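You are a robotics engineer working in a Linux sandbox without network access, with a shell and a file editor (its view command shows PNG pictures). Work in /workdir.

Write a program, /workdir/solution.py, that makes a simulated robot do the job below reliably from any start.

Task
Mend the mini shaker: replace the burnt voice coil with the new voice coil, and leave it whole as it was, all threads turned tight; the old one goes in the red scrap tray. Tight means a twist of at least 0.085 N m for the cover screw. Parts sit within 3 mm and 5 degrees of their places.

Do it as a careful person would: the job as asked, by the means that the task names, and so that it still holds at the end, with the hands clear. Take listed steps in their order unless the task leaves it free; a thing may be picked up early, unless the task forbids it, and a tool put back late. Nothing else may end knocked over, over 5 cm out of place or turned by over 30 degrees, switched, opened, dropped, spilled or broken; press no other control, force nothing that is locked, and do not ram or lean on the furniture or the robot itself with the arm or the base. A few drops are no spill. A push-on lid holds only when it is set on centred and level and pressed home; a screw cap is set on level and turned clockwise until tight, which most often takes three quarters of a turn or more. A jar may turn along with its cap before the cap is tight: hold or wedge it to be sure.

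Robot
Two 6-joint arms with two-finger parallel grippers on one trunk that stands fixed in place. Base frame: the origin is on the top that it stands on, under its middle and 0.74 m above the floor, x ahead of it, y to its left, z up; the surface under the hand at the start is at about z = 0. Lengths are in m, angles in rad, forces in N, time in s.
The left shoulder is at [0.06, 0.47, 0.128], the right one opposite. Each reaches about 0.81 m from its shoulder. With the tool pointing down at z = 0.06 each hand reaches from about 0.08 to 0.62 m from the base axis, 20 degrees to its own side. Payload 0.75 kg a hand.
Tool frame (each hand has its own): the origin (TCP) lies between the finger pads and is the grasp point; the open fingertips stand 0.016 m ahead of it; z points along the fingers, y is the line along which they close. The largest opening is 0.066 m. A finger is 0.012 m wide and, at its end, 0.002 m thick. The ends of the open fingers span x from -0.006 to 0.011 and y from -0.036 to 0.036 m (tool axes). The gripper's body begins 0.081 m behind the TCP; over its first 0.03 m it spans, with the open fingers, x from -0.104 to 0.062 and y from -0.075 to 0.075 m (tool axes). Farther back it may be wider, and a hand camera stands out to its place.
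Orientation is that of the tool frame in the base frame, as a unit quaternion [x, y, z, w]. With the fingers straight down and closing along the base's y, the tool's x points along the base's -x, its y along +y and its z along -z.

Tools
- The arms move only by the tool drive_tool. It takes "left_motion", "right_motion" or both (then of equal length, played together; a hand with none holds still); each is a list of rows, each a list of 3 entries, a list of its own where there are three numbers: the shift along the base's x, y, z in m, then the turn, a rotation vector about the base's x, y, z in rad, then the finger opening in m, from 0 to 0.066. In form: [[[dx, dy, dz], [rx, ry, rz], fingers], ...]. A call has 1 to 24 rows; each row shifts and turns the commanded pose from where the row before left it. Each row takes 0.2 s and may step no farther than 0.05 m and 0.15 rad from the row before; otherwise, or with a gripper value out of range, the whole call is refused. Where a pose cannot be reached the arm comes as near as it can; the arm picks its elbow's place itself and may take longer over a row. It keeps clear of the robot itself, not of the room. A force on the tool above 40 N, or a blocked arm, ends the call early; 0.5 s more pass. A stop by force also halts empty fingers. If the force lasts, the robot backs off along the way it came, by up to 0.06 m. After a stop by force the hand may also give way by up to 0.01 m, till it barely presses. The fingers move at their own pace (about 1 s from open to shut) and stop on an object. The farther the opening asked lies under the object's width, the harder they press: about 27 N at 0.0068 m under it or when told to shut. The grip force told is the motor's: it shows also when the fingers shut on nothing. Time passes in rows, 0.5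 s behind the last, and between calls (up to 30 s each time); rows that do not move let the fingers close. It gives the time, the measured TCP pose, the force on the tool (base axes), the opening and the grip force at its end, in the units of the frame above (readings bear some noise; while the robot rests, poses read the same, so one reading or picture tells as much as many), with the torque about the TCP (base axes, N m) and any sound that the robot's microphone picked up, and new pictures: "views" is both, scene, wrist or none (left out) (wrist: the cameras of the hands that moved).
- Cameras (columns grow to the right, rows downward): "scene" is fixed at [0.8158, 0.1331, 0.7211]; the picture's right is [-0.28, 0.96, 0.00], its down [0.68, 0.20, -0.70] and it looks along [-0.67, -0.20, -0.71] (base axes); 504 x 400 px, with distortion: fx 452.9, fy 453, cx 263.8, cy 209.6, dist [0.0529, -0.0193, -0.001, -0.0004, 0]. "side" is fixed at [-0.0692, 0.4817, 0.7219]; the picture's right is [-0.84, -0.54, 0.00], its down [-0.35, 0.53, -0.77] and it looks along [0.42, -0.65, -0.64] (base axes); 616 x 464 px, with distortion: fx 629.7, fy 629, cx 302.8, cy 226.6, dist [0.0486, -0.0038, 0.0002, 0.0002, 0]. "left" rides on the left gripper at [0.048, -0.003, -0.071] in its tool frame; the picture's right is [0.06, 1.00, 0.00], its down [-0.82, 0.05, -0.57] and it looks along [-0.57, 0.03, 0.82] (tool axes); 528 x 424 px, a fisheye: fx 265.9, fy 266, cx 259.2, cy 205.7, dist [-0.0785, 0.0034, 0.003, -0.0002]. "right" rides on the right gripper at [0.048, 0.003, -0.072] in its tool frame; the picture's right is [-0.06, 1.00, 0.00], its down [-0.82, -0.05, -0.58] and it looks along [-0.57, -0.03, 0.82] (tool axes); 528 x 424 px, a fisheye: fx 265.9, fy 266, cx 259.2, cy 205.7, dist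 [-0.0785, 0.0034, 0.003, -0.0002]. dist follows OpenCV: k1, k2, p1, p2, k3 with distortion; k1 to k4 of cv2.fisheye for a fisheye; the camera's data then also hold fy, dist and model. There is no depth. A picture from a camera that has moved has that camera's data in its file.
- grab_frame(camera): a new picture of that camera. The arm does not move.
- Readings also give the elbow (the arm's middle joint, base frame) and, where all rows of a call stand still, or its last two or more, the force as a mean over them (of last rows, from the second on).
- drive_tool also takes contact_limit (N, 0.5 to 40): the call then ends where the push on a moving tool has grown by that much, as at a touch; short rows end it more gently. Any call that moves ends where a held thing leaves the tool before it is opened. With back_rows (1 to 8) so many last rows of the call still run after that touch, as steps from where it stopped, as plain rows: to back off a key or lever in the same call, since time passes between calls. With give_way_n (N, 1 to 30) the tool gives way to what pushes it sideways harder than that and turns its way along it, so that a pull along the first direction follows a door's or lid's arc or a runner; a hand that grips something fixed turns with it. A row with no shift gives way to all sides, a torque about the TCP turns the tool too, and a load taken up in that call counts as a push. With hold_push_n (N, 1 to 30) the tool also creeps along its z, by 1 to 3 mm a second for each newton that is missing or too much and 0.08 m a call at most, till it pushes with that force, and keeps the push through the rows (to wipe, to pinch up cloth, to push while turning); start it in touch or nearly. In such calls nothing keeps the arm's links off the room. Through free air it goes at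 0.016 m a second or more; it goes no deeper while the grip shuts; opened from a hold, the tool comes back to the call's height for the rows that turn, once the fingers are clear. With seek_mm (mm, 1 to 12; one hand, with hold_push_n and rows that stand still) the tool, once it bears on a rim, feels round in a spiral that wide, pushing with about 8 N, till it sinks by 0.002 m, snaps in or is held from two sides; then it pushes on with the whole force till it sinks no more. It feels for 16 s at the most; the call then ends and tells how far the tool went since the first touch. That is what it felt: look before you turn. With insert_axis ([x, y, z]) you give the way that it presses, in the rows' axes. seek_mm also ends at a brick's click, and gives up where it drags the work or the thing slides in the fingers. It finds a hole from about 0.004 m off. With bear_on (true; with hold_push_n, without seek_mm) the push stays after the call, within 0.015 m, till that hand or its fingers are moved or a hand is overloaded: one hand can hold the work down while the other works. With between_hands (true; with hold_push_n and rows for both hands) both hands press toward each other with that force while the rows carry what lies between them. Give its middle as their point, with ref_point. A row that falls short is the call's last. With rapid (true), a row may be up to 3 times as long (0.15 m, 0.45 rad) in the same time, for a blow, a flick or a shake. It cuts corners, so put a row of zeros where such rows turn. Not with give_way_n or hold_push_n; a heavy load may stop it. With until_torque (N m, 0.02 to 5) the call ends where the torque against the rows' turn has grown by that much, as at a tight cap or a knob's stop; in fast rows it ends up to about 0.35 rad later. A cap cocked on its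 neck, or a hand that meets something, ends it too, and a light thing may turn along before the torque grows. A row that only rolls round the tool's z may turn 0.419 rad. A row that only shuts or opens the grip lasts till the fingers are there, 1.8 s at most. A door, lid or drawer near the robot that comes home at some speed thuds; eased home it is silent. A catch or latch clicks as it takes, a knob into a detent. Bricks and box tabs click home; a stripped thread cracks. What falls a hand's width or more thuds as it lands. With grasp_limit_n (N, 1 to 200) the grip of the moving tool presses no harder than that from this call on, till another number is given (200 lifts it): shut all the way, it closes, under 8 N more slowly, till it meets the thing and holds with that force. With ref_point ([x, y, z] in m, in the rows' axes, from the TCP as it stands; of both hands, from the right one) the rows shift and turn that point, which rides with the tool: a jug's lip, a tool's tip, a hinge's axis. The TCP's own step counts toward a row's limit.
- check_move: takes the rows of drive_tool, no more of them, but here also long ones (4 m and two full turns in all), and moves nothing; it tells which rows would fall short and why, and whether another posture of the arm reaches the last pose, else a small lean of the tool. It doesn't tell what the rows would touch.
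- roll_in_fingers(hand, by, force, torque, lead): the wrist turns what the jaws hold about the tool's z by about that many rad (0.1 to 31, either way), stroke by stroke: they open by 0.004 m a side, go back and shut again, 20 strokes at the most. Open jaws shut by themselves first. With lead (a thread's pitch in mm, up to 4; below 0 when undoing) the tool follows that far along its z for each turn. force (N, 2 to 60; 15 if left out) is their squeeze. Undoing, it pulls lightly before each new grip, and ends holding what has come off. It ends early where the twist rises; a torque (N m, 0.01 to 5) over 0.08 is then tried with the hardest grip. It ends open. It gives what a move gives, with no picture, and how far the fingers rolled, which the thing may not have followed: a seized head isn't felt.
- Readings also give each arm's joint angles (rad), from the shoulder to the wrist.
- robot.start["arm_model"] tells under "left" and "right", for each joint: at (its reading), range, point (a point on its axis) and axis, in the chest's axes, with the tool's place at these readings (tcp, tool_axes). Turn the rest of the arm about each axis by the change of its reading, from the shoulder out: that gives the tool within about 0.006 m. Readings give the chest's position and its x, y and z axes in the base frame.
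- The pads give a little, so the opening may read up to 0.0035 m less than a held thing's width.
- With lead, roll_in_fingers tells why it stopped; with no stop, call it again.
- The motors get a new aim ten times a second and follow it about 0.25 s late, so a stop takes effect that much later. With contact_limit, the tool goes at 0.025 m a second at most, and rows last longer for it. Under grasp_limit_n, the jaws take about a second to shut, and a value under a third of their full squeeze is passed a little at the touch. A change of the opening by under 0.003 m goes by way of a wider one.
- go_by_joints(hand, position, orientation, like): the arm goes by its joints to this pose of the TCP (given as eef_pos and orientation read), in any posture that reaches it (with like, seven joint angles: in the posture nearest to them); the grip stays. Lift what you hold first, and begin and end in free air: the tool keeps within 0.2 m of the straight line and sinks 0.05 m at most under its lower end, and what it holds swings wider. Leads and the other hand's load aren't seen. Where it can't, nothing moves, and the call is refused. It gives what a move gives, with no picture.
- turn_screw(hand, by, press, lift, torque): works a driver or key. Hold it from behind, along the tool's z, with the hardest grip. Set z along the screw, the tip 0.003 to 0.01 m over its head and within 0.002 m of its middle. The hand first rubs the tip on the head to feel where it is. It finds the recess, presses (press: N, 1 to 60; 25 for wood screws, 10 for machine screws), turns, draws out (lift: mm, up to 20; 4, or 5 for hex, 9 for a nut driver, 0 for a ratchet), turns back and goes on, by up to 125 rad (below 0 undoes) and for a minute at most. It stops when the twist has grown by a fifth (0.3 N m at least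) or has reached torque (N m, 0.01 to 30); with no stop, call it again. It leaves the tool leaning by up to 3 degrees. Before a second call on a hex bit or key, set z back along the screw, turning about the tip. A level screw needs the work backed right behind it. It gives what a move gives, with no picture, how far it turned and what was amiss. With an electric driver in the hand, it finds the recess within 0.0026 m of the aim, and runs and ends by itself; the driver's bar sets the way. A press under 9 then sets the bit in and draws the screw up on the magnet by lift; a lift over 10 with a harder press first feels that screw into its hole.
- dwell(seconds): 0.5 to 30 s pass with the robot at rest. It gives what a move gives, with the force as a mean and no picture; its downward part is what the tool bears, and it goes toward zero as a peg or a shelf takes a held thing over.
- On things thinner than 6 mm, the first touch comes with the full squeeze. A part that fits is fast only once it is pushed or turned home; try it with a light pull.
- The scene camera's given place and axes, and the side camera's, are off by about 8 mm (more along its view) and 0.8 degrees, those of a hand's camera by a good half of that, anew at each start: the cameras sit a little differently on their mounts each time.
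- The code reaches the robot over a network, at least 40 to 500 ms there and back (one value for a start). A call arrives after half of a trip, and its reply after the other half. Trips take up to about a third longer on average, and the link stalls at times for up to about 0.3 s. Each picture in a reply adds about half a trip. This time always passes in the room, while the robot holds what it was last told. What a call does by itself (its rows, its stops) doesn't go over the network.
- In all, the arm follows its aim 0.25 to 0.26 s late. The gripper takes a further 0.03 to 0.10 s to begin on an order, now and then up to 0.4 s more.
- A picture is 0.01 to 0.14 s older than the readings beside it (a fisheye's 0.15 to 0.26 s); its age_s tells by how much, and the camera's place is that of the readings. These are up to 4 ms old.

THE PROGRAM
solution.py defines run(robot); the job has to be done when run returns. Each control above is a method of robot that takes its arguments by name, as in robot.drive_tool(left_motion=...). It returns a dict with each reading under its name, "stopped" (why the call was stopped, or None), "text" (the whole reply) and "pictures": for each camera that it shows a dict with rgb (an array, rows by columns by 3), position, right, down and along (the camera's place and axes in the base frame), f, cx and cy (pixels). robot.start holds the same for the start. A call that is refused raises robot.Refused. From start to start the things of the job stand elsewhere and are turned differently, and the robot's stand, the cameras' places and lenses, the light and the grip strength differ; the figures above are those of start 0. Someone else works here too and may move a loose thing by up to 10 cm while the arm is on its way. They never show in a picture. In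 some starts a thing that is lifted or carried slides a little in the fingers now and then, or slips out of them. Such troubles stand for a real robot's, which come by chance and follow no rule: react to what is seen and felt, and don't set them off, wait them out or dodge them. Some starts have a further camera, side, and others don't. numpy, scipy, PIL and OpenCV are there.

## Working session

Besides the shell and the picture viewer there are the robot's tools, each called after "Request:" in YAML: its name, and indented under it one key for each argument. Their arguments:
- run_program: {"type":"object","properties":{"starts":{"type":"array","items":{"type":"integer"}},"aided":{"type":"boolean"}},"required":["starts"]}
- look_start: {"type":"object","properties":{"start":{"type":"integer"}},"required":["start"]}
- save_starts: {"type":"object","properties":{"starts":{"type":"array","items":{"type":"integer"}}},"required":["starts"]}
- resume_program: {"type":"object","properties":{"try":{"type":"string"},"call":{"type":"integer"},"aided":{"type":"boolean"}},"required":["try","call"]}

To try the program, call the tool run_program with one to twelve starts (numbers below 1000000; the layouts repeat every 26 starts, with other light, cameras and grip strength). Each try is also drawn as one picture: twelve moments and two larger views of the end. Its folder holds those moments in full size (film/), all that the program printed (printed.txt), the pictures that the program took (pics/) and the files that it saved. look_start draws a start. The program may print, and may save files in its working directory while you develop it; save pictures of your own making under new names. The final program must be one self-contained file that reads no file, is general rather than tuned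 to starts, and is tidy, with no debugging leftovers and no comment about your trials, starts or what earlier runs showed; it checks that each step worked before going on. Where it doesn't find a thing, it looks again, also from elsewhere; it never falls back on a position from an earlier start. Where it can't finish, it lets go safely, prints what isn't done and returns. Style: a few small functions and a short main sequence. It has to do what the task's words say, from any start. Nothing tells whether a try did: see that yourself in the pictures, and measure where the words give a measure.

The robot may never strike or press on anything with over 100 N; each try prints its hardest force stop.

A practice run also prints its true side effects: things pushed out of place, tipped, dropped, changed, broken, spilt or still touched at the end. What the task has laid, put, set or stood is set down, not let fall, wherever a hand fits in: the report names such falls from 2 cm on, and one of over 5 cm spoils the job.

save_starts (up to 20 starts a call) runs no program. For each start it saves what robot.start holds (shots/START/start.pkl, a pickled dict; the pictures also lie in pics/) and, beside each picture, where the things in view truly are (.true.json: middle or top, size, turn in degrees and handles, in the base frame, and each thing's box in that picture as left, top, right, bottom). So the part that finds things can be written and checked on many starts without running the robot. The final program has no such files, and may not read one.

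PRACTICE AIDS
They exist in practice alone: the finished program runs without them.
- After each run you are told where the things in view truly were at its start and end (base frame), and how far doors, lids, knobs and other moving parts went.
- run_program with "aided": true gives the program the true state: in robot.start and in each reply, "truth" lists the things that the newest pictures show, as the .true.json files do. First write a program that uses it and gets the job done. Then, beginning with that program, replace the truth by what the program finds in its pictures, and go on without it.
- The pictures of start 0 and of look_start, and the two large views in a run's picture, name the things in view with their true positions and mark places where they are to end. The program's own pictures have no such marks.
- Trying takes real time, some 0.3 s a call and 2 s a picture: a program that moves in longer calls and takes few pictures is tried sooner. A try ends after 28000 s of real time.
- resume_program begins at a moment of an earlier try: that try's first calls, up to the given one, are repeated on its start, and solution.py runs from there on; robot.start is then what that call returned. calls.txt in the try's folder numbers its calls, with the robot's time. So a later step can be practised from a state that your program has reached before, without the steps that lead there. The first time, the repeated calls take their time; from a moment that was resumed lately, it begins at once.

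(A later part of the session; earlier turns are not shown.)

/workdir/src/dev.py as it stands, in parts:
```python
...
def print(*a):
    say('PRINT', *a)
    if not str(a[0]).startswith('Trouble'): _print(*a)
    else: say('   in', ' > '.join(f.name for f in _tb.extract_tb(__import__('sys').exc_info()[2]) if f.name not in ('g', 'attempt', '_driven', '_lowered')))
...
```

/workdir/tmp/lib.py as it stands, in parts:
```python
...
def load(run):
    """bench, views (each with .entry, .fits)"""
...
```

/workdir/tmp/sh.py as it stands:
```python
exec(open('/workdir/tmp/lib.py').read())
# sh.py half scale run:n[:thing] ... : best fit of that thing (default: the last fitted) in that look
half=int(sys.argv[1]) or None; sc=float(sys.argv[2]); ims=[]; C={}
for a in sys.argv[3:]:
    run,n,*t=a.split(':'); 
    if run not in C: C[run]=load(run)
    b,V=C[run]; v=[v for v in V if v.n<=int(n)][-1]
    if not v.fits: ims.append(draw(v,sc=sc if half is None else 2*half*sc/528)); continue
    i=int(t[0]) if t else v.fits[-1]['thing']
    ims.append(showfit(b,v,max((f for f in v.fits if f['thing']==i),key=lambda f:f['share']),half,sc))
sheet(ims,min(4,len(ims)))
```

Request:
run_program:
  starts: [77,79,80,81,82,83,84,86,89,99,100,102]

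```text
start 77: the program ran to its end; ended at 1237 s after 811 calls; force stops 0; side effects: none; picture: runs/050_start77/film.png
truly, at the start (base frame, m): mini shaker body middle [0.192, -0.129, 0.038], turned -66.0 degrees; new voice coil middle [0.326, -0.095, 0.031], turned -146.0 degrees; flexure ring middle [0.192, -0.129, 0.072], turned -66.0 degrees; shaker cover middle [0.192, -0.129, 0.079], turned -66.0 degrees; cover screw middle [0.174, -0.089, 0.07], turned -66.0 degrees; cover screw middle [0.209, -0.169, 0.07], turned -66.0 degrees; burnt voice coil middle [0.192, -0.129, 0.074], turned -66.0 degrees; red scrap tray top [0.334, 0.115, 0.004], turned -131.0 degrees; t-handle hex key middle [0.336, -0.381, 0.059], turned 7.0 degrees; red scrap tray middle [0.334, 0.115, 0.015], turned -131.0 degrees; shaker leaflet middle [0.565, -0.047, 0.133], turned -90.0 degrees; red lead middle [0.412, -0.521, 0.003]; spares board middle [0.311, -0.344, 0.02], turned -83.0 degrees; yellow lead middle [0.412, -0.544, 0.003]; green lead middle [0.412, -0.568, 0.003]; orange t-shirt middle [0.571, -0.377, 0.03], its own corners (two of the hem, then the upper outer ends) [[0.539, -0.388, 0.009], [0.564, -0.395, 0.001], [0.629, -0.463, 0.001], [0.544, -0.277, 0.002]], the middle of its top edge [0.614, -0.36, 0.002], 22% lying open
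truly, at the end (base frame, m): mini shaker body middle [0.183, -0.138, 0.038], turned -66.0 degrees; new voice coil middle [0.183, -0.138, 0.074], turned -126.0 degrees; flexure ring middle [0.183, -0.138, 0.072], turned -66.0 degrees; shaker cover middle [0.183, -0.138, 0.079], turned -66.0 degrees; cover screw middle [0.165, -0.097, 0.07], turned 132.0 degrees; cover screw middle [0.201, -0.178, 0.07], turned 68.0 degrees; burnt voice coil middle [0.337, 0.111, 0.035], turned -40.0 degrees; red scrap tray top [0.334, 0.115, 0.004], turned -131.0 degrees; t-handle hex key middle [0.336, -0.381, 0.059], turned 7.0 degrees; red plug middle [0.169, -0.522, 0.007], turned 90.0 degrees; spares board middle [0.312, -0.344, 0.02], turned -82.0 degrees; blue shop towel middle [0.3, 0.488, 0.016], its own corners [[0.311, 0.526, 0.001], [0.379, 0.483, 0.019], [0.353, 0.503, 0.019], [0.179, 0.534, 0.001]], 29% lying open; yellow plug middle [0.169, -0.546, 0.007], turned 90.0 degrees; green plug middle [0.169, -0.57, 0.007], turned 90.0 degrees; blue plug middle [0.169, -0.59, 0.007], turned -90.0 degrees; white plug middle [0.169, -0.618, 0.007], turned 90.0 degrees
The shaker is mended.

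start 79: the program ran to its end; ended at 1453 s after 854 calls; force stops 0; side effects: none; picture: runs/050_start79/film.png
truly, at the start (base frame, m): mini shaker body middle [0.32, -0.047, 0.038], turned -74.0 degrees; new voice coil middle [0.219, -0.269, 0.031], turned -129.0 degrees; flexure ring middle [0.32, -0.047, 0.072], turned -74.0 degrees; shaker cover middle [0.32, -0.047, 0.079], turned -74.0 degrees; cover screw middle [0.309, -0.004, 0.07], turned -74.0 degrees; cover screw middle [0.332, -0.089, 0.07], turned -74.0 degrees; burnt voice coil middle [0.32, -0.047, 0.074], turned -74.0 degrees; red scrap tray top [0.416, 0.288, 0.004], turned -73.0 degrees; t-handle hex key middle [0.386, -0.364, 0.059], turned -23.0 degrees; red scrap tray middle [0.416, 0.288, 0.015], turned -73.0 degrees; spares board middle [0.383, -0.32, 0.02], turned -113.0 degrees; shaker leaflet middle [0.626, 0.029, 0.133], turned -90.0 degrees; blue shop towel middle [0.35, 0.488, 0.016], its own corners [[0.361, 0.526, 0.001], [0.429, 0.482, 0.019], [0.403, 0.503, 0.019], [0.229, 0.534, 0.001]], 29% lying open; red shop towel middle [0.62, 0.356, 0.023], its own corners [[0.692, 0.344, 0.011], [0.677, 0.274, 0.001], [0.648, 0.299, 0.02], [0.576, 0.455, 0.001]], 21% lying open; orange t-shirt middle [0.621, -0.377, 0.03], its own corners (two of the hem, then the upper outer ends) [[0.589, -0.388, 0.009], [0.614, -0.395, 0.001], [0.679, -0.463, 0.001], [0.594, -0.277, 0.002]], the middle of its top edge [0.664, -0.36, 0.002], 22% lying open; red plug middle [0.219, -0.522, 0.007], turned 90.0 degrees
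truly, at the end (base frame, m): mini shaker body middle [0.318, -0.051, 0.038], turned -79.0 degrees; new voice coil middle [0.318, -0.052, 0.074], turned -129.0 degrees; flexure ring middle [0.318, -0.052, 0.072], turned -78.0 degrees; shaker cover middle [0.318, -0.052, 0.079], turned -78.0 degrees; cover screw middle [0.31, -0.008, 0.07], turned -31.0 degrees; cover screw middle [0.327, -0.094, 0.07], turned 110.0 degrees; burnt voice coil middle [0.417, 0.288, 0.035], turned -37.0 degrees; red scrap tray top [0.416, 0.288, 0.004], turned -73.0 degrees; t-handle hex key middle [0.387, -0.364, 0.059], turned -22.0 degrees; red plug middle [0.219, -0.522, 0.007], turned 90.0 degrees; yellow plug middle [0.219, -0.546, 0.007], turned 90.0 degrees; green plug middle [0.219, -0.57, 0.007], turned 90.0 degrees; blue shop towel middle [0.35, 0.488, 0.016], its own corners [[0.361, 0.526, 0.001], [0.429, 0.482, 0.019], [0.403, 0.503, 0.019], [0.229, 0.534, 0.001]], 29% lying open; blue plug middle [0.219, -0.59, 0.007], turned -90.0 degrees; spares board middle [0.384, -0.32, 0.02], turned -113.0 degrees; white plug middle [0.219, -0.618, 0.007], turned 90.0 degrees
The shaker is mended.

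start 80: the program ran to its end; ended at 1176 s after 741 calls; force stops 0; side effects: none; picture: runs/050_start80/film.png
truly, at the start (base frame, m): mini shaker body middle [0.306, -0.099, 0.038], turned -134.0 degrees; new voice coil middle [0.218, -0.283, 0.012], turned 170.0 degrees; flexure ring middle [0.306, -0.099, 0.072], turned -134.0 degrees; shaker cover middle [0.306, -0.099, 0.079], turned -134.0 degrees; cover screw middle [0.337, -0.067, 0.07], turned -134.0 degrees; cover screw middle [0.276, -0.131, 0.07], turned -134.0 degrees; burnt voice coil middle [0.306, -0.099, 0.074], turned -134.0 degrees; red scrap tray top [0.342, 0.258, 0.004], turned -86.0 degrees; red scrap tray middle [0.342, 0.258, 0.015], turned -86.0 degrees; t-handle hex key middle [0.379, -0.379, 0.059], turned 4.0 degrees; shaker leaflet middle [0.58, -0.046, 0.133], turned -88.0 degrees; spares board middle [0.357, -0.34, 0.02], turned -86.0 degrees; blue shop towel middle [0.35, 0.438, 0.016], its own corners [[0.361, 0.476, 0.001], [0.429, 0.432, 0.019], [0.403, 0.453, 0.019], [0.229, 0.484, 0.001]], 29% lying open; red shop towel middle [0.62, 0.306, 0.023], its own corners [[0.692, 0.294, 0.011], [0.677, 0.224, 0.001], [0.648, 0.249, 0.02], [0.576, 0.405, 0.001]], 21% lying open
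truly, at the end (base frame, m): mini shaker body middle [0.311, -0.097, 0.038], turned -131.0 degrees; new voice coil middle [0.312, -0.096, 0.074], turned 149.0 degrees; flexure ring middle [0.312, -0.096, 0.072], turned -131.0 degrees; shaker cover middle [0.311, -0.097, 0.079], turned -131.0 degrees; cover screw middle [0.34, -0.063, 0.07], turned -33.0 degrees; cover screw middle [0.282, -0.13, 0.07], turned 50.0 degrees; burnt voice coil middle [0.343, 0.258, 0.035], turned -102.0 degrees; red scrap tray top [0.342, 0.258, 0.004], turned -86.0 degrees; t-handle hex key middle [0.378, -0.379, 0.059], turned 4.0 degrees; blue shop towel middle [0.35, 0.438, 0.016], its own corners [[0.361, 0.476, 0.001], [0.429, 0.432, 0.019], [0.403, 0.453, 0.019], [0.229, 0.484, 0.001]], 29% lying open; spares board middle [0.357, -0.34, 0.02], turned -86.0 degrees; red plug middle [0.219, -0.572, 0.007], turned 90.0 degrees; yellow plug middle [0.219, -0.596, 0.007], turned 90.0 degrees; red scrap tray middle [0.342, 0.258, 0.015], turned -86.0 degrees; green plug middle [0.219, -0.62, 0.007], turned 90.0 degrees; blue plug middle [0.219, -0.64, 0.007], turned -90.0 degrees
The shaker is mended.

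start 81: the program ran to its end; ended at 1325 s after 880 calls; force stops 0; side effects: none; picture: runs/050_start81/film.png
truly, at the start (base frame, m): mini shaker body middle [0.316, -0.108, 0.038], turned -53.0 degrees; new voice coil middle [0.318, -0.187, 0.016], turned 8.0 degrees; flexure ring middle [0.316, -0.108, 0.072], turned -53.0 degrees; shaker cover middle [0.316, -0.108, 0.079], turned -53.0 degrees; cover screw middle [0.289, -0.073, 0.07], turned -53.0 degrees; cover screw middle [0.343, -0.143, 0.07], turned -53.0 degrees; burnt voice coil middle [0.316, -0.108, 0.074], turned -53.0 degrees; red scrap tray top [0.242, 0.074, 0.004], turned -173.0 degrees; red scrap tray middle [0.242, 0.074, 0.015], turned -173.0 degrees; t-handle hex key middle [0.318, -0.366, 0.059], turned 5.0 degrees; shaker leaflet middle [0.571, -0.011, 0.133], turned -90.0 degrees; spares board middle [0.295, -0.328, 0.02], turned -85.0 degrees; orange t-shirt middle [0.571, -0.377, 0.03], its own corners (two of the hem, then the upper outer ends) [[0.539, -0.388, 0.009], [0.564, -0.395, 0.001], [0.629, -0.463, 0.001], [0.544, -0.277, 0.002]], the middle of its top edge [0.614, -0.36, 0.002], 22% lying open; red plug middle [0.169, -0.522, 0.007], turned 90.0 degrees
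truly, at the end (base frame, m): mini shaker body middle [0.313, -0.107, 0.038], turned -57.0 degrees; new voice coil middle [0.312, -0.106, 0.074], turned -130.0 degrees; shaker cover middle [0.313, -0.107, 0.079], turned -56.0 degrees; cover screw middle [0.288, -0.07, 0.07], turned 38.0 degrees; cover screw middle [0.337, -0.144, 0.07], turned 41.0 degrees; burnt voice coil middle [0.242, 0.078, 0.035], turned -34.0 degrees; red scrap tray top [0.242, 0.074, 0.004], turned -173.0 degrees; t-handle hex key middle [0.319, -0.366, 0.059], turned 5.0 degrees; spares board middle [0.295, -0.328, 0.02], turned -85.0 degrees; red plug middle [0.169, -0.522, 0.007], turned 90.0 degrees; blue shop towel middle [0.3, 0.488, 0.016], its own corners [[0.311, 0.526, 0.001], [0.379, 0.483, 0.019], [0.353, 0.503, 0.019], [0.179, 0.534, 0.001]], 29% lying open; yellow plug middle [0.169, -0.546, 0.007], turned 90.0 degrees; green plug middle [0.169, -0.57, 0.007], turned 90.0 degrees; blue plug middle [0.169, -0.59, 0.007], turned -90.0 degrees; white plug middle [0.169, -0.618, 0.007], turned 90.0 degrees; red lead middle [0.412, -0.521, 0.003]
The shaker is mended.

start 82: the program ran to its end; ended at 1136 s after 749 calls; force stops 0; side effects: none; picture: runs/050_start82/film.png
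truly, at the start (base frame, m): mini shaker body middle [0.286, -0.109, 0.038], turned -123.0 degrees; new voice coil middle [0.375, -0.261, 0.031], turned -23.0 degrees; flexure ring middle [0.286, -0.109, 0.072], turned -123.0 degrees; shaker cover middle [0.286, -0.109, 0.079], turned -123.0 degrees; cover screw middle [0.31, -0.072, 0.07], turned -123.0 degrees; cover screw middle [0.262, -0.146, 0.07], turned -123.0 degrees; burnt voice coil middle [0.286, -0.109, 0.074], turned -123.0 degrees; red scrap tray top [0.365, 0.165, 0.004], turned -121.0 degrees; t-handle hex key middle [0.376, -0.424, 0.059], turned 14.0 degrees; red scrap tray middle [0.365, 0.165, 0.015], turned -121.0 degrees; spares board middle [0.347, -0.39, 0.02], turned -76.0 degrees; shaker leaflet middle [0.587, -0.033, 0.133], turned -82.0 degrees; orange t-shirt middle [0.621, -0.427, 0.03], its own corners (two of the hem, then the upper outer ends) [[0.589, -0.438, 0.009], [0.614, -0.445, 0.001], [0.679, -0.513, 0.001], [0.594, -0.327, 0.002]], the middle of its top edge [0.664, -0.41, 0.002], 22% lying open; blue shop towel middle [0.35, 0.438, 0.016], its own corners [[0.361, 0.476, 0.001], [0.429, 0.432, 0.019], [0.403, 0.453, 0.019], [0.229, 0.484, 0.001]], 29% lying open; red shop towel middle [0.62, 0.306, 0.023], its own corners [[0.692, 0.294, 0.011], [0.677, 0.224, 0.001], [0.648, 0.249, 0.02], [0.576, 0.405, 0.001]], 21% lying open; red lead middle [0.462, -0.571, 0.003]
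truly, at the end (base frame, m): mini shaker body middle [0.286, -0.109, 0.038], turned -121.0 degrees; new voice coil middle [0.286, -0.109, 0.074], turned 4.0 degrees; flexure ring middle [0.286, -0.109, 0.072], turned -122.0 degrees; shaker cover middle [0.286, -0.109, 0.079], turned -121.0 degrees; cover screw middle [0.309, -0.072, 0.07], turned -10.0 degrees; cover screw middle [0.263, -0.147, 0.07], turned -33.0 degrees; burnt voice coil middle [0.368, 0.162, 0.035], turned -95.0 degrees; red scrap tray top [0.365, 0.165, 0.004], turned -121.0 degrees; t-handle hex key middle [0.372, -0.425, 0.059], turned 14.0 degrees; spares board middle [0.346, -0.39, 0.02], turned -77.0 degrees; blue shop towel middle [0.35, 0.438, 0.016], its own corners [[0.361, 0.476, 0.001], [0.429, 0.432, 0.019], [0.403, 0.453, 0.019], [0.229, 0.484, 0.001]], 29% lying open; red plug middle [0.219, -0.572, 0.007], turned 90.0 degrees; yellow plug middle [0.219, -0.596, 0.007], turned 90.0 degrees; green plug middle [0.219, -0.62, 0.007], turned 90.0 degrees; blue plug middle [0.219, -0.64, 0.007], turned -90.0 degrees; white plug middle [0.219, -0.668, 0.007], turned 90.0 degrees
The shaker is mended.

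start 83: the program ran to its end; ended at 1200 s after 812 calls; force stops 0; side effects: none; picture: runs/050_start83/film.png
truly, at the start (base frame, m): mini shaker body middle [0.359, -0.158, 0.038], turned -99.0 degrees; new voice coil middle [0.361, -0.044, 0.031], turned -100.0 degrees; flexure ring middle [0.359, -0.158, 0.072], turned -99.0 degrees; shaker cover middle [0.359, -0.158, 0.079], turned -99.0 degrees; cover screw middle [0.366, -0.114, 0.07], turned -99.0 degrees; cover screw middle [0.352, -0.201, 0.07], turned -99.0 degrees; burnt voice coil middle [0.359, -0.158, 0.074], turned -99.0 degrees; red scrap tray top [0.378, 0.267, 0.004], turned -76.0 degrees; t-handle hex key middle [0.359, -0.428, 0.059], turned -1.0 degrees; spares board middle [0.34, -0.388, 0.02], turned -91.0 degrees; red scrap tray middle [0.378, 0.267, 0.015], turned -76.0 degrees; shaker leaflet middle [0.595, -0.076, 0.133], turned -88.0 degrees; orange t-shirt middle [0.621, -0.427, 0.03], its own corners (two of the hem, then the upper outer ends) [[0.589, -0.438, 0.009], [0.615, -0.445, 0.001], [0.679, -0.513, 0.001], [0.594, -0.327, 0.002]], the middle of its top edge [0.665, -0.41, 0.002], 22% lying open; red lead middle [0.462, -0.57, 0.003]; yellow lead middle [0.462, -0.594, 0.003]; red plug middle [0.219, -0.572, 0.007], turned 90.0 degrees
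truly, at the end (base frame, m): mini shaker body middle [0.357, -0.161, 0.038], turned -102.0 degrees; new voice coil middle [0.356, -0.161, 0.074], turned -112.0 degrees; shaker cover middle [0.357, -0.161, 0.079], turned -103.0 degrees; burnt voice coil middle [0.38, 0.267, 0.035], turned -21.0 degrees; red scrap tray top [0.378, 0.267, 0.004], turned -76.0 degrees; t-handle hex key middle [0.358, -0.429, 0.059], turned -1.0 degrees; spares board middle [0.339, -0.388, 0.02], turned -91.0 degrees; blue shop towel middle [0.35, 0.438, 0.016], its own corners [[0.361, 0.476, 0.001], [0.429, 0.433, 0.019], [0.403, 0.454, 0.019], [0.228, 0.484, 0.001]], 29% lying open; red plug middle [0.219, -0.572, 0.007], turned 90.0 degrees; yellow plug middle [0.219, -0.596, 0.007], turned 90.0 degrees; green plug middle [0.219, -0.62, 0.007], turned 90.0 degrees; red scrap tray middle [0.378, 0.267, 0.015], turned -76.0 degrees; blue plug middle [0.219, -0.64, 0.007], turned -90.0 degrees; white plug middle [0.219, -0.668, 0.007], turned 90.0 degrees; red lead middle [0.462, -0.57, 0.003]; yellow lead middle [0.462, -0.594, 0.003]
The shaker is mended.

start 84: the program ran to its end; ended at 750 s after 457 calls; force stops 2, the hardest at 41 N; side effects: ms coil is still touched; picture: runs/050_start84/film.png
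truly, at the start (base frame, m): mini shaker body middle [0.383, -0.185, 0.038], turned -87.0 degrees; new voice coil middle [0.206, -0.325, 0.012], turned 98.0 degrees; flexure ring middle [0.383, -0.185, 0.072], turned -87.0 degrees; shaker cover middle [0.383, -0.185, 0.079], turned -87.0 degrees; cover screw middle [0.38, -0.141, 0.07], turned -87.0 degrees; cover screw middle [0.385, -0.229, 0.07], turned -87.0 degrees; burnt voice coil middle [0.383, -0.185, 0.074], turned -87.0 degrees; red scrap tray top [0.327, 0.002, 0.004], turned 112.0 degrees; t-handle hex key middle [0.37, -0.405, 0.059], turned 0.0 degrees; red scrap tray middle [0.327, 0.002, 0.015], turned 112.0 degrees; spares board middle [0.35, -0.365, 0.02], turned -90.0 degrees; shaker leaflet middle [0.601, -0.088, 0.133], turned -90.0 degrees; red plug middle [0.219, -0.572, 0.007], turned 90.0 degrees; yellow plug middle [0.219, -0.596, 0.007], turned 90.0 degrees; orange t-shirt middle [0.621, -0.427, 0.03], its own corners (two of the hem, then the upper outer ends) [[0.589, -0.438, 0.009], [0.614, -0.445, 0.001], [0.679, -0.513, 0.001], [0.594, -0.327, 0.002]], the middle of its top edge [0.664, -0.41, 0.002], 22% lying open; red lead middle [0.462, -0.571, 0.003]
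truly, at the end (base frame, m): mini shaker body middle [0.38, -0.186, 0.038], turned -87.0 degrees; new voice coil middle [0.141, -0.272, 0.031], turned 115.0 degrees; flexure ring middle [0.251, -0.251, 0.01], turned -85.0 degrees; shaker cover middle [0.198, -0.144, 0.012], turned -67.0 degrees; cover screw middle [0.181, -0.105, 0.011], turned 127.0 degrees; cover screw middle [0.215, -0.186, 0.011], turned -166.0 degrees; burnt voice coil middle [0.328, 0.002, 0.035], turned -120.0 degrees; red scrap tray top [0.327, 0.002, 0.004], turned 112.0 degrees; spares board middle [0.35, -0.365, 0.02], turned -90.0 degrees; t-handle hex key middle [0.37, -0.405, 0.059], turned 0.0 degrees; blue shop towel middle [0.35, 0.438, 0.016], its own corners [[0.361, 0.476, 0.001], [0.429, 0.432, 0.019], [0.403, 0.453, 0.019], [0.229, 0.484, 0.001]], 29% lying open; red plug middle [0.219, -0.572, 0.007], turned 90.0 degrees; red scrap tray middle [0.327, 0.002, 0.015], turned 112.0 degrees; yellow plug middle [0.219, -0.596, 0.007], turned 90.0 degrees; green plug middle [0.219, -0.62, 0.007], turned 90.0 degrees; blue plug middle [0.219, -0.64, 0.007], turned -90.0 degrees
Not done: fitting the new coil, fitting the flexure ring, fitting the cover, running the first screw in, running the second screw in, tightening the first screw, tightening the second screw, putting the key back.

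start 86: the program ran to its end; ended at 2722 s after 1892 calls; force stops 0; side effects: ms key is still touched; picture: runs/050_start86/film.png
truly, at the start (base frame, m): mini shaker body middle [0.33, -0.09, 0.038], turned -58.0 degrees; new voice coil middle [0.356, -0.283, 0.039], turned 172.0 degrees; flexure ring middle [0.33, -0.09, 0.072], turned -58.0 degrees; shaker cover middle [0.33, -0.09, 0.079], turned -58.0 degrees; cover screw middle [0.307, -0.053, 0.07], turned -58.0 degrees; cover screw middle [0.354, -0.127, 0.07], turned -58.0 degrees; burnt voice coil middle [0.33, -0.09, 0.074], turned -58.0 degrees; red scrap tray top [0.258, 0.074, 0.004], turned -177.0 degrees; t-handle hex key middle [0.343, -0.394, 0.059], turned -6.0 degrees; red scrap tray middle [0.258, 0.074, 0.015], turned -177.0 degrees; shaker leaflet middle [0.548, -0.024, 0.133], turned -92.0 degrees; spares board middle [0.328, -0.352, 0.02], turned -96.0 degrees; orange t-shirt middle [0.571, -0.377, 0.03], its own corners (two of the hem, then the upper outer ends) [[0.539, -0.388, 0.009], [0.564, -0.395, 0.001], [0.629, -0.463, 0.001], [0.544, -0.277, 0.002]], the middle of its top edge [0.614, -0.36, 0.002], 22% lying open; red lead middle [0.412, -0.521, 0.003]; yellow lead middle [0.412, -0.544, 0.003]; green lead middle [0.412, -0.568, 0.003]
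truly, at the end (base frame, m): mini shaker body middle [0.327, -0.092, 0.038], turned -57.0 degrees; new voice coil middle [0.327, -0.092, 0.074], turned -163.0 degrees; shaker cover middle [0.328, -0.092, 0.079], turned -57.0 degrees; cover screw middle [0.303, -0.055, 0.07], turned 14.0 degrees; cover screw middle [0.351, -0.129, 0.07], turned 92.0 degrees; burnt voice coil middle [0.258, 0.085, 0.035], turned -39.0 degrees; red scrap tray top [0.258, 0.074, 0.004], turned -177.0 degrees; t-handle hex key middle [0.35, -0.396, 0.122], turned 2.0 degrees; spares board middle [0.343, -0.35, 0.02], turned -104.0 degrees; red lead middle [0.412, -0.521, 0.003]; yellow lead middle [0.412, -0.544, 0.003]; green lead middle [0.412, -0.568, 0.003]; orange t-shirt middle [0.571, -0.377, 0.03], its own corners (two of the hem, then the upper outer ends) [[0.539, -0.388, 0.009], [0.564, -0.395, 0.001], [0.629, -0.463, 0.001], [0.544, -0.277, 0.002]], the middle of its top edge [0.614, -0.36, 0.002], 22% lying open; blue lead middle [0.412, -0.592, 0.003]; blue shop towel middle [0.3, 0.488, 0.016], its own corners [[0.311, 0.526, 0.001], [0.379, 0.483, 0.019], [0.353, 0.503, 0.019], [0.179, 0.534, 0.001]], 29% lying open; white lead middle [0.412, -0.616, 0.003]
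Not done: putting the key back.

start 89: the program ran to its end; ended at 1540 s after 1096 calls; force stops 0; side effects: none; picture: runs/050_start89/film.png
truly, at the start (base frame, m): mini shaker body middle [0.318, 0.073, 0.038], turned -94.0 degrees; new voice coil middle [0.385, -0.199, 0.039], turned 164.0 degrees; flexure ring middle [0.318, 0.073, 0.072], turned -94.0 degrees; shaker cover middle [0.318, 0.073, 0.079], turned -94.0 degrees; cover screw middle [0.321, 0.117, 0.07], turned -94.0 degrees; cover screw middle [0.316, 0.029, 0.07], turned -94.0 degrees; burnt voice coil middle [0.318, 0.073, 0.074], turned -94.0 degrees; red scrap tray top [0.3, 0.374, 0.004], turned -97.0 degrees; red lead middle [0.412, -0.47, 0.003]; yellow lead middle [0.412, -0.494, 0.003]; green lead middle [0.412, -0.518, 0.003]; blue lead middle [0.412, -0.542, 0.003]; white lead middle [0.412, -0.566, 0.003]; t-handle hex key middle [0.305, -0.265, 0.059], turned -38.0 degrees; orange t-shirt middle [0.571, -0.327, 0.03], its own corners (two of the hem, then the upper outer ends) [[0.539, -0.338, 0.009], [0.565, -0.345, 0.001], [0.629, -0.413, 0.001], [0.544, -0.227, 0.002]], the middle of its top edge [0.615, -0.31, 0.002], 22% lying open; red plug middle [0.169, -0.472, 0.007], turned 90.0 degrees
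truly, at the end (base frame, m): mini shaker body middle [0.315, 0.082, 0.038], turned -86.0 degrees; new voice coil middle [0.315, 0.082, 0.074], turned 148.0 degrees; flexure ring middle [0.315, 0.082, 0.072], turned -86.0 degrees; shaker cover middle [0.315, 0.082, 0.079], turned -86.0 degrees; cover screw middle [0.311, 0.126, 0.07], turned 8.0 degrees; cover screw middle [0.318, 0.038, 0.07], turned -17.0 degrees; burnt voice coil middle [0.302, 0.373, 0.035], turned -57.0 degrees; red scrap tray top [0.3, 0.374, 0.004], turned -97.0 degrees; t-handle hex key middle [0.31, -0.268, 0.059], turned -36.0 degrees; red plug middle [0.169, -0.472, 0.007], turned 90.0 degrees; yellow plug middle [0.169, -0.496, 0.007], turned 90.0 degrees; red scrap tray middle [0.3, 0.374, 0.015], turned -97.0 degrees; green plug middle [0.169, -0.52, 0.007], turned 90.0 degrees; blue plug middle [0.169, -0.54, 0.007], turned -90.0 degrees; blue shop towel middle [0.3, 0.538, 0.016], its own corners [[0.311, 0.576, 0.001], [0.379, 0.533, 0.019], [0.353, 0.554, 0.019], [0.178, 0.584, 0.001]], 29% lying open; white plug middle [0.169, -0.568, 0.007], turned 90.0 degrees
The shaker is mended.

start 99: the program ran to its end; ended at 1817 s after 1251 calls; force stops 0; side effects: none; picture: runs/050_start99/film.png
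truly, at the start (base frame, m): mini shaker body middle [0.41, -0.047, 0.038], turned -62.0 degrees; new voice coil middle [0.291, -0.385, 0.039], turned 82.0 degrees; flexure ring middle [0.41, -0.047, 0.072], turned -62.0 degrees; shaker cover middle [0.41, -0.047, 0.079], turned -62.0 degrees; cover screw middle [0.389, -0.008, 0.07], turned -62.0 degrees; cover screw middle [0.43, -0.086, 0.07], turned -62.0 degrees; burnt voice coil middle [0.41, -0.047, 0.074], turned -62.0 degrees; red scrap tray top [0.341, 0.181, 0.004], turned -102.0 degrees; red scrap tray middle [0.341, 0.181, 0.015], turned -102.0 degrees; t-handle hex key middle [0.35, -0.443, 0.059], turned -7.0 degrees; shaker leaflet middle [0.626, -0.038, 0.133], turned -92.0 degrees; spares board middle [0.335, -0.401, 0.02], turned -97.0 degrees; blue shop towel middle [0.35, 0.438, 0.016], its own corners [[0.361, 0.476, 0.001], [0.429, 0.432, 0.019], [0.403, 0.453, 0.019], [0.229, 0.484, 0.001]], 29% lying open; red shop towel middle [0.62, 0.306, 0.023], its own corners [[0.692, 0.294, 0.011], [0.677, 0.224, 0.001], [0.648, 0.249, 0.02], [0.576, 0.405, 0.001]], 21% lying open
truly, at the end (base frame, m): mini shaker body middle [0.397, -0.046, 0.038], turned -57.0 degrees; new voice coil middle [0.397, -0.046, 0.074], turned -68.0 degrees; flexure ring middle [0.396, -0.046, 0.072], turned -57.0 degrees; shaker cover middle [0.397, -0.046, 0.079], turned -57.0 degrees; cover screw middle [0.373, -0.009, 0.07], turned 98.0 degrees; cover screw middle [0.421, -0.083, 0.07], turned 51.0 degrees; burnt voice coil middle [0.346, 0.181, 0.035], turned -46.0 degrees; red scrap tray top [0.342, 0.181, 0.004], turned -102.0 degrees; t-handle hex key middle [0.354, -0.443, 0.059], turned -6.0 degrees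; spares board middle [0.337, -0.402, 0.02], turned -95.0 degrees; blue shop towel middle [0.35, 0.438, 0.016], its own corners [[0.361, 0.476, 0.001], [0.429, 0.432, 0.019], [0.403, 0.453, 0.019], [0.229, 0.484, 0.001]], 29% lying open; red plug middle [0.219, -0.572, 0.007], turned 90.0 degrees; yellow plug middle [0.219, -0.596, 0.007], turned 90.0 degrees; green plug middle [0.219, -0.62, 0.007], turned 90.0 degrees; blue plug middle [0.219, -0.64, 0.007], turned -90.0 degrees; red scrap tray middle [0.342, 0.181, 0.015], turned -102.0 degrees
The shaker is mended.

start 100: the program ran to its end; ended at 1796 s after 1049 calls; force stops 0; side effects: none; picture: runs/050_start100/film.png
truly, at the start (base frame, m): mini shaker body middle [0.216, -0.008, 0.038], turned -49.0 degrees; new voice coil middle [0.171, -0.324, 0.031], turned -127.0 degrees; flexure ring middle [0.216, -0.008, 0.072], turned -49.0 degrees; shaker cover middle [0.216, -0.008, 0.079], turned -49.0 degrees; cover screw middle [0.187, 0.025, 0.07], turned -49.0 degrees; cover screw middle [0.245, -0.041, 0.07], turned -49.0 degrees; burnt voice coil middle [0.216, -0.008, 0.074], turned -49.0 degrees; red scrap tray top [0.361, 0.217, 0.004], turned -81.0 degrees; shaker leaflet middle [0.56, -0.092, 0.133], turned -91.0 degrees; red scrap tray middle [0.361, 0.217, 0.015], turned -81.0 degrees; t-handle hex key middle [0.352, -0.364, 0.059], turned -13.0 degrees; spares board middle [0.342, -0.32, 0.02], turned -103.0 degrees; blue shop towel middle [0.3, 0.438, 0.016], its own corners [[0.311, 0.476, 0.001], [0.379, 0.433, 0.019], [0.353, 0.453, 0.019], [0.179, 0.484, 0.001]], 29% lying open; red shop towel middle [0.57, 0.306, 0.023], its own corners [[0.642, 0.294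, 0.011], [0.627, 0.224, 0.001], [0.598, 0.249, 0.02], [0.526, 0.405, 0.001]], 21% lying open
truly, at the end (base frame, m): mini shaker body middle [0.216, -0.008, 0.038], turned -49.0 degrees; new voice coil middle [0.217, -0.007, 0.074], turned -107.0 degrees; flexure ring middle [0.217, -0.007, 0.072], turned -48.0 degrees; shaker cover middle [0.216, -0.008, 0.079], turned -49.0 degrees; cover screw middle [0.187, 0.026, 0.07], turned 102.0 degrees; cover screw middle [0.245, -0.041, 0.07], turned 46.0 degrees; burnt voice coil middle [0.362, 0.216, 0.035], turned -16.0 degrees; red scrap tray top [0.361, 0.217, 0.004], turned -81.0 degrees; t-handle hex key middle [0.264, -0.375, 0.012], turned 17.0 degrees; blue shop towel middle [0.3, 0.438, 0.016], its own corners [[0.311, 0.476, 0.001], [0.379, 0.433, 0.019], [0.353, 0.453, 0.019], [0.179, 0.484, 0.001]], 29% lying open; spares board middle [0.341, -0.321, 0.02], turned -103.0 degrees; red plug middle [0.169, -0.572, 0.007], turned 90.0 degrees; yellow plug middle [0.169, -0.596, 0.007], turned 90.0 degrees; green plug middle [0.169, -0.62, 0.007], turned 90.0 degrees; blue plug middle [0.169, -0.64, 0.007], turned -90.0 degrees; red scrap tray middle [0.361, 0.217, 0.015], turned -81.0 degrees
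Not done: tightening the second screw, putting the key back.

start 102: the program ran to its end; ended at 1280 s after 736 calls; force stops 0; side effects: none; picture: runs/050_start102/film.png
truly, at the start (base frame, m): mini shaker body middle [0.301, 0.054, 0.038], turned -76.0 degrees; new voice coil middle [0.195, -0.165, 0.031], turned 99.0 degrees; flexure ring middle [0.301, 0.054, 0.072], turned -76.0 degrees; shaker cover middle [0.301, 0.054, 0.079], turned -76.0 degrees; cover screw middle [0.29, 0.096, 0.07], turned -76.0 degrees; cover screw middle [0.312, 0.011, 0.07], turned -76.0 degrees; burnt voice coil middle [0.301, 0.054, 0.074], turned -76.0 degrees; red scrap tray top [0.314, 0.234, 0.004], turned -115.0 degrees; blue shop towel middle [0.3, 0.488, 0.016], its own corners [[0.311, 0.526, 0.001], [0.379, 0.483, 0.019], [0.353, 0.503, 0.019], [0.179, 0.534, 0.001]], 29% lying open; red shop towel middle [0.57, 0.356, 0.023], its own corners [[0.642, 0.344, 0.011], [0.627, 0.274, 0.001], [0.598, 0.299, 0.02], [0.526, 0.455, 0.001]], 21% lying open; shaker leaflet middle [0.55, 0.036, 0.133], turned -83.0 degrees; red scrap tray middle [0.314, 0.234, 0.015], turned -115.0 degrees; t-handle hex key middle [0.352, -0.346, 0.059], turned 8.0 degrees; spares board middle [0.326, -0.309, 0.02], turned -82.0 degrees
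truly, at the end (base frame, m): mini shaker body middle [0.299, 0.06, 0.038], turned -74.0 degrees; new voice coil middle [0.299, 0.06, 0.074], turned 104.0 degrees; flexure ring middle [0.299, 0.06, 0.072], turned -74.0 degrees; shaker cover middle [0.299, 0.06, 0.079], turned -74.0 degrees; cover screw middle [0.287, 0.102, 0.07], turned 104.0 degrees; cover screw middle [0.311, 0.018, 0.07], turned 49.0 degrees; burnt voice coil middle [0.315, 0.231, 0.035], turned -59.0 degrees; red scrap tray top [0.314, 0.234, 0.004], turned -115.0 degrees; t-handle hex key middle [0.35, -0.346, 0.059], turned 8.0 degrees; blue shop towel middle [0.3, 0.488, 0.016], its own corners [[0.311, 0.526, 0.001], [0.379, 0.483, 0.019], [0.353, 0.503, 0.019], [0.179, 0.534, 0.001]], 29% lying open; red plug middle [0.169, -0.522, 0.007], turned 90.0 degrees; spares board middle [0.326, -0.309, 0.02], turned -82.0 degrees; yellow plug middle [0.169, -0.546, 0.007], turned 90.0 degrees; green plug middle [0.169, -0.57, 0.007], turned 90.0 degrees; blue plug middle [0.169, -0.59, 0.007], turned -90.0 degrees; red scrap tray middle [0.314, 0.234, 0.015], turned -115.0 degrees
The shaker is mended.
```

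```bash
cd /workdir; cat tmp/tr.sh; for s in 77 79 80 81 82 83 84 86 89 99 100 102; do echo "== $s"; grep -E -A1 "PRINT Trouble" runs/050_start$s/say.txt | grep -v "^--" | paste - - | sed -E 's/PRINT Trouble: //; s/\t\[[0-9 ]+\] +in/ @/' | cut -c1-175 | head -12; done
```

```text
#!/bin/bash
# tr.sh run [starts]: troubles, grouped
cd /workdir/runs; r=$1; shift
for d in $(if [ $# = 0 ]; then ls -d ${r}_start*; else for s in "$@"; do echo ${r}_start$s; done; fi); do echo -n "== $d: "
awk '/STEP/{if(sw)printf " sw%d",sw; if(lo>1)printf " lo%d",lo; sw=0; lo=0; st=$4; if(st>1)printf " |%s%s",st,$1; next} /SWING/{sw++; next} /lowered/{lo++; next} /PRINT Trouble/{sub(/.*Trouble: /,""); m=substr($0,1,60); next} /\]    in /{n=$1; sub(/.*   in /,""); gsub(/ > /,">"); k=m " @" $0; if(k==last)printf "*"; else printf "\n     %s %s",n,k; last=k; next} /Error/{printf "\n   %s",$0} END{print ""}' $d/say.txt; done
== 77
== 79
[568 962] the left hand was stopped in row 14 (left hand): the held thing left the tool; the commanded pose is now the measured one. @ run_in > spin > stroke > roll > send > d
[622 1056] the right hand has met something. @ run_in > spin > stroke > settle > move
== 80
== 81
== 82
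== 83
[394 597] the fingers missed the flexure ring. @ bring > transfer > pick
== 84
[375 612] the right hand was at the end of its reach. @ bring > transfer > pick > move > send > drive
[400 652] the new coil has slipped in the fingers. @ bring > lay_out > transfer > pick > check_hold
[405 662] the right hand has met something. @ recover > set_down > move
[409 669] the right hand has met something. @ recover > set_down > move
[413 676] the right hand has met something. @ recover > set_down > move
[417 682] the right hand has met something. @ recover > set_down > move
[421 689] the right hand has met something. @ recover > set_down > move
[425 696] the right hand has met something. @ recover > set_down > move
[429 702] the right hand has met something. @ withdraw > recover > set_down > move
[433 710] the right hand was stopped in row 6 (right hand): the force on the tool passed its limit at 41 N (the readings are from after the stop); the commanded pose is now th
[437 717] the right hand was stopped in row 6 (right hand): the force on the tool passed its limit at 40 N (the readings are from after the stop); the commanded pose is now th
[441 723] the right hand has met something. @ recover > set_down > move
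== 86
[335 558] the new coil has slipped in the fingers. @ bring > transfer > put > sink > check_aim > check_hold
[861 1356] the right hand has met something. @ return_key > put > sink > settle > move
[869 1368] the right hand has met something. @ return_key > put > sink > settle > move
[1004 1543] the hex key won't go into its place. @ return_key > put > sink
[1146 1729] the hex key won't go into its place. @ return_key > put > sink
[1279 1907] the hex key won't go into its place. @ return_key > put > sink
[1418 2093] the hex key won't go into its place. @ return_key > put > sink
[1545 2257] the hex key won't go into its place. @ return_key > put > sink
[1668 2418] the hex key won't go into its place. @ return_key > put > sink
[1674 2428] the right hand has met something. @ withdraw > return_key > put > sink > settle > move
[1794 2582] the hex key won't go into its place. @ withdraw > return_key > put > sink
[1872 2689] the hex key has slipped in the fingers. @ withdraw > return_key > put > sink > check_aim > check_hold
== 89
[892 1302] the hex key won't go into its place. @ return_key > put > sink
[1003 1427] the hex key won't go into its place. @ return_key > put > sink
== 99
[595 896] the right hand was stopped in row 8 (right hand): the held thing left the tool; the commanded pose is now the measured one. @ run_in > spin > stroke > roll > send > 
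[612 918] the right hand was stopped in row 5 (right hand): the held thing left the tool; the commanded pose is now the measured one. @ run_in > spin > stroke > roll > send > 
== 100
[67 135] the fingers have lost a cover screw. @ undo > spin > stroke
[694 1149] the right hand has met something. @ tighten > tap_key > settle > move
[712 1177] the right hand was stopped in row 5 (right hand): the held thing left the tool; the commanded pose is now the measured one. @ tighten > return_key > put > sink > ho
[766 1277] the hex key can't be found. @ tighten > take_key > find > seek
[823 1381] the hex key can't be found. @ tighten > take_key > find > seek
[879 1484] the hex key can't be found. @ tighten > take_key > find > seek
[935 1586] the hex key can't be found. @ tighten > take_key > find > seek
[990 1687] the hex key can't be found. @ tighten > take_key > find > seek
[1045 1789] the hex key can't be found. @ tighten > take_key > find > seek
== 102
```

```bash
cd /workdir && cat > tmp/c.py <<'EOF'
import pickle,sys,numpy as np
np.set_printoptions(suppress=True,linewidth=200)
L=pickle.load(open('/workdir/runs/%s/log.pkl'%sys.argv[1],'rb')); a,b=int(sys.argv[2]),int(sys.argv[3])
for e in L:
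    if e['name']=='drive_tool' and a<=e['n']<=b and 'side' in e:
        s=e['side']; r=e['reply']; A=e['at']
        print(e['n'],'>'.join(e['who'][:2][::-1]),(A[:3,3]*1e3).round(1),'p%.2f'%np.arcsin(-A[2,0]),'F',np.round(r[s+'_contact_force']).astype(int),'w%.1f'%(r[s+'_gripper_width']*1e3),'sl',(e['slack']*1e3).round().astype(int))
EOF
python tmp/c.py 050_start84 368 406; awk -F'[][ ]' '$2>=366 && $2<=405' runs/050_start84/say.txt | cut -c1-150 | grep -v "   in " | head -30; python - <<'EOF'
import pickle
L=pickle.load(open('/workdir/runs/050_start84/log.pkl','rb'))
print([e for e in L if e['name']=='drive_tool' and e['n']==375][0]['reply']['text'][:500])
EOF
```

```text
368 go>move [ 168.9 -325.6  135.2] p-0.01 F [3 2 3] w65.3 sl [ -5   3   4   0 -10  -5]
370 go>move [ 169.  -325.6  142.2] p-0.01 F [ 1  1 -7] w65.3 sl [-3 -5 -6  3  1  0]
371 go>move [ 183.4 -319.3  144.2] p0.54 F [1 4 2] w28.4 sl [ -8   3  13 -17 -15   7]
372 go>move [ 184.5 -318.9  143.8] p0.58 F [2 6 2] w28.4 sl [ -8   1  14 -22 -16  12]
373 go>move [ 187.  -319.3   53.8] p0.59 F [0 2 4] w28.4 sl [-8  5  1 -5  2 -9]
375 pick>move [ 186.7 -318.6   34.5] p0.60 F [-1  1  5] w28.4 sl [0 0 0 0 0 0]
376 recover>relax [ 186.7 -318.6   34.4] p0.60 F [0 0 4] w38.6 sl [1 0 0 0 1 0]
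377 recover>move [ 187.9 -319.7   85.4] p0.60 F [ 0 -1 -4] w38.6 sl [  1 -10  -9   9   0  -7]
379 go>move [ 197.7 -314.1  141.2] p0.63 F [ 1  0 -5] w38.6 sl [ 22 -20  -6  22  29   0]
380 go>move [ 171.8 -323.9  142.9] p0.01 F [-3 -3 -4] w65.3 sl [-9  3 -2  8 -7 -9]
381 go>move [ 170.  -324.6  142.4] p-0.01 F [-1 -1 -3] w65.3 sl [-5  1 -3  6 -4 -4]
382 go>move [ 169.5 -324.9  136.4] p-0.00 F [2 1 4] w65.3 sl [ 2  5  5 -2 -3 -3]
384 go>move [ 170.4 -324.1  136.4] p-0.00 F [-4 -3 -2] w65.3 sl [-3  6 -6 -1 -3  2]
386 go>move [ 171.  -323.6  141.2] p0.00 F [ 0  3 -2] w65.3 sl [-1 -4 -4  0  2  0]
387 go>move [ 193.7 -319.6  139.6] p-0.00 F [-3 -3 -1] w28.4 sl [ 0  2 -6 -1 -2 10]
388 go>move [ 194.6 -317.9   55.6] p-0.00 F [-1 -1  2] w28.4 sl [ 0  0 10 -1 -2 -4]
390 pick>move [ 192.7 -319.6   23.2] p-0.00 F [ 0 -1  1] w28.4 sl [ 3  4  2 -2  1 -1]
391 settle>move [ 194.6 -316.9   24.2] p0.01 F [ 3  5 -2] w28.4 sl [ 0 -4  6  0 -5  9]
392 pick>lower [ 194.5 -317.1   22.3] p0.01 F [-3 -2  1] w28.4 sl [ 0  4  0  0  4 -1]
393 pick>lower [ 193.8 -318.    20.4] p0.00 F [-2 -2  0] w28.4 sl [ 1  4  0 -1  3  2]
394 pick>lower [ 193.4 -318.6   18.2] p-0.01 F [1 2 2] w28.4 sl [ 2  3  0 -1  5  2]
395 pick>lower [ 192.9 -319.5   16.6] p-0.01 F [-1 -3  1] w28.4 sl [  3   4   1  -1   3 -10]
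396 pick>relax [ 193.5 -318.9   16.6] p-0.01 F [0 1 0] w28.4 sl [ 1  0 -1  0  5 10]
397 pick>open_to [ 193.4 -318.8   16.7] p-0.01 F [-2 -1  0] w10.6 sl [ 0  1  0 -1  4 10]
398 pick>move [ 193.8 -318.9   35.1] p-0.00 F [ 0  0 -8] w10.6 sl [ 0 -7 -9  3 11 -1]
399 pick>move [ 193.6 -318.7   67.9] p-0.01 F [-2 -1 -6] w10.6 sl [ 0 -3 -8  0  7  1]
401 recover>move [ 194.4 -318.2  120. ] p-0.00 F [-2 -2 -5] w10.6 sl [ 1 -4 -6  0  4 -5]
403 go>move [ 137.2 -268.3   77.4] p-0.01 F [1 0 4] w10.6 sl [ 6  4  8 -4 -4 -1]
404 go>move [ 136.1 -268.2   67.5] p-0.01 F [-1 -2  2] w10.6 sl [-7  0  5  6  1 -6]
405 set_down>move [ 138.  -262.    35.6] p0.02 F [-3 -3 28] w10.6 sl [-3 20 19 -2 -6 -5]
406 recover>move [ 138.7 -261.    86.4] p0.02 F [ 0  0 -5] w10.6 sl [-1 -6 -6  2  8 -6]
[366 595]   fit shaker 0.88 at [ 374.  -178.1   37.3] yaw 93 tilt 0.1 moved [ 0.2  0.  -0.4 -0.  -0.  -0. ]
[369 600]   fit new coil 0.83 at [ 202.9 -319.7   14.6] yaw 176 tilt 107.0 moved [ 0.1 -0.2  0.5 -0.1 -1.1 -0. ]
[374 610]   fit new coil 0.67 at [ 201.5 -319.1   12.6] yaw 177 tilt 102.9 moved [-1.4  0.6 -2.   0.1  4.1  0.9]
[375 612] PRINT Trouble: the right hand was at the end of its reach.
[378 616] recover -> None
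[383 626]   fit new coil 0.84 at [ 202.6 -319.6   14.9] yaw 175 tilt 107.6 moved [ 1.  -0.5  2.3 -0.  -4.7 -1.2]
[383 626] sits new coil -> False
[383 626] plan new coil -> ('right', array([0., 0.]), 'to', array([  89., -242.,   29.]), 'yaw 178')
[385 630]   fit new coil 0.84 at [ 202.5 -319.7   14.6] yaw 176 tilt 107.2 moved [-0.  -0.1 -0.2 -0.   0.5  0.1]
[389 636]   fit new coil 0.90 at [ 201.9 -319.1   14. ] yaw 177 tilt 105.8 moved [-0.6  0.6 -0.7 -0.4  1.4  1.6]
[395 645] lowered from [1.2 1.8 4.5] miss [-0.5 -0.8 -3.1] F 1
[400 652]   fit new coil 0.19 at [ 197.6 -318.9   65.1] yaw 177 tilt 105.3 moved [-4.5  0.3 -0.1  0.1  0.6 -0.2]
[400 652]   fit new coil 0.20 at [ 196.5 -319.1   66. ] yaw 179 tilt 104.6 moved [-5.6  0.1  0.8 -0.2  1.3  2.1]
[400 652]   fit new coil 0.14 at [ 197.3 -318.8   65.3] yaw 180 tilt 103.5 moved [-4.9  0.4  7.1 -0.2  2.4  2.7]
[400 652]   fit new coil 0.22 at [ 196.3 -319.3   52.1] yaw 177 tilt 91.0 moved [-5.8 -0.1  0.9  0.7 14.9  0.3]
[400 652] PRINT Trouble: the new coil has slipped in the fingers.
[405 662] PRINT Trouble: the right hand has met something.
time: 612.0
left_eef_pos: [0.2109, 0.3901, 0.2494]
left_orientation: [-0.026, 0.999, -0.04, 0.007]
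left_contact_force: [-0.5, 0.0, -0.6]
left_wrist_torque: [0.0, 0.01, 0.03]
left_gripper_width: 0.066
left_gripper_force: 0.1
left_joint angles: [0.408, -0.654, 0.0, 2.07, 0.068, 1.679, 0.468]
left_elbow: [-0.0638, 0.5239, 0.4019]
right_eef_pos: [0.1908, -0.3141, 0.0366]
right_orientation: [0.018, 0.952, 0.005, 0.306]
right_contact_force: [-0.9, 1.1, 4.8]
right_wrist_torque: [-0.16, -0.05, -0.23]
ri
```

```bash
cd /workdir && python - <<'EOF'
import pickle
L=pickle.load(open('/workdir/runs/050_start84/log.pkl','rb'))
print([e for e in L if e['name']=='drive_tool' and e['n']==375][0]['reply']['text'][500:1400])
EOF
python tmp/sh.py 130 1.5 050_start84:389 050_start84:400 050_start84:374 050_start86:335:4
```

```text
ght_gripper_width: 0.0284
right_gripper_force: 0.0
right_joint angles: [1.478, -0.302, 0.0, 2.763, -0.888, 0.843, 2.18]
right_elbow: [0.0569, -0.502, 0.432]
right hand out of reach, approached as far as the arm can: row 4 (row 4: the arm would meet the robot's body; short by 0.004 m and 0.0 rad)
right joints allow a turn about the tool's z of: [0.0, -2.094]
chest position: [-0.0, 0.0001, 0.1281]
chest axes: [[1.0, 0.0, 0.0], [0.0, 1.0, 0.0], [0.0, 0.0, 1.0]]
```

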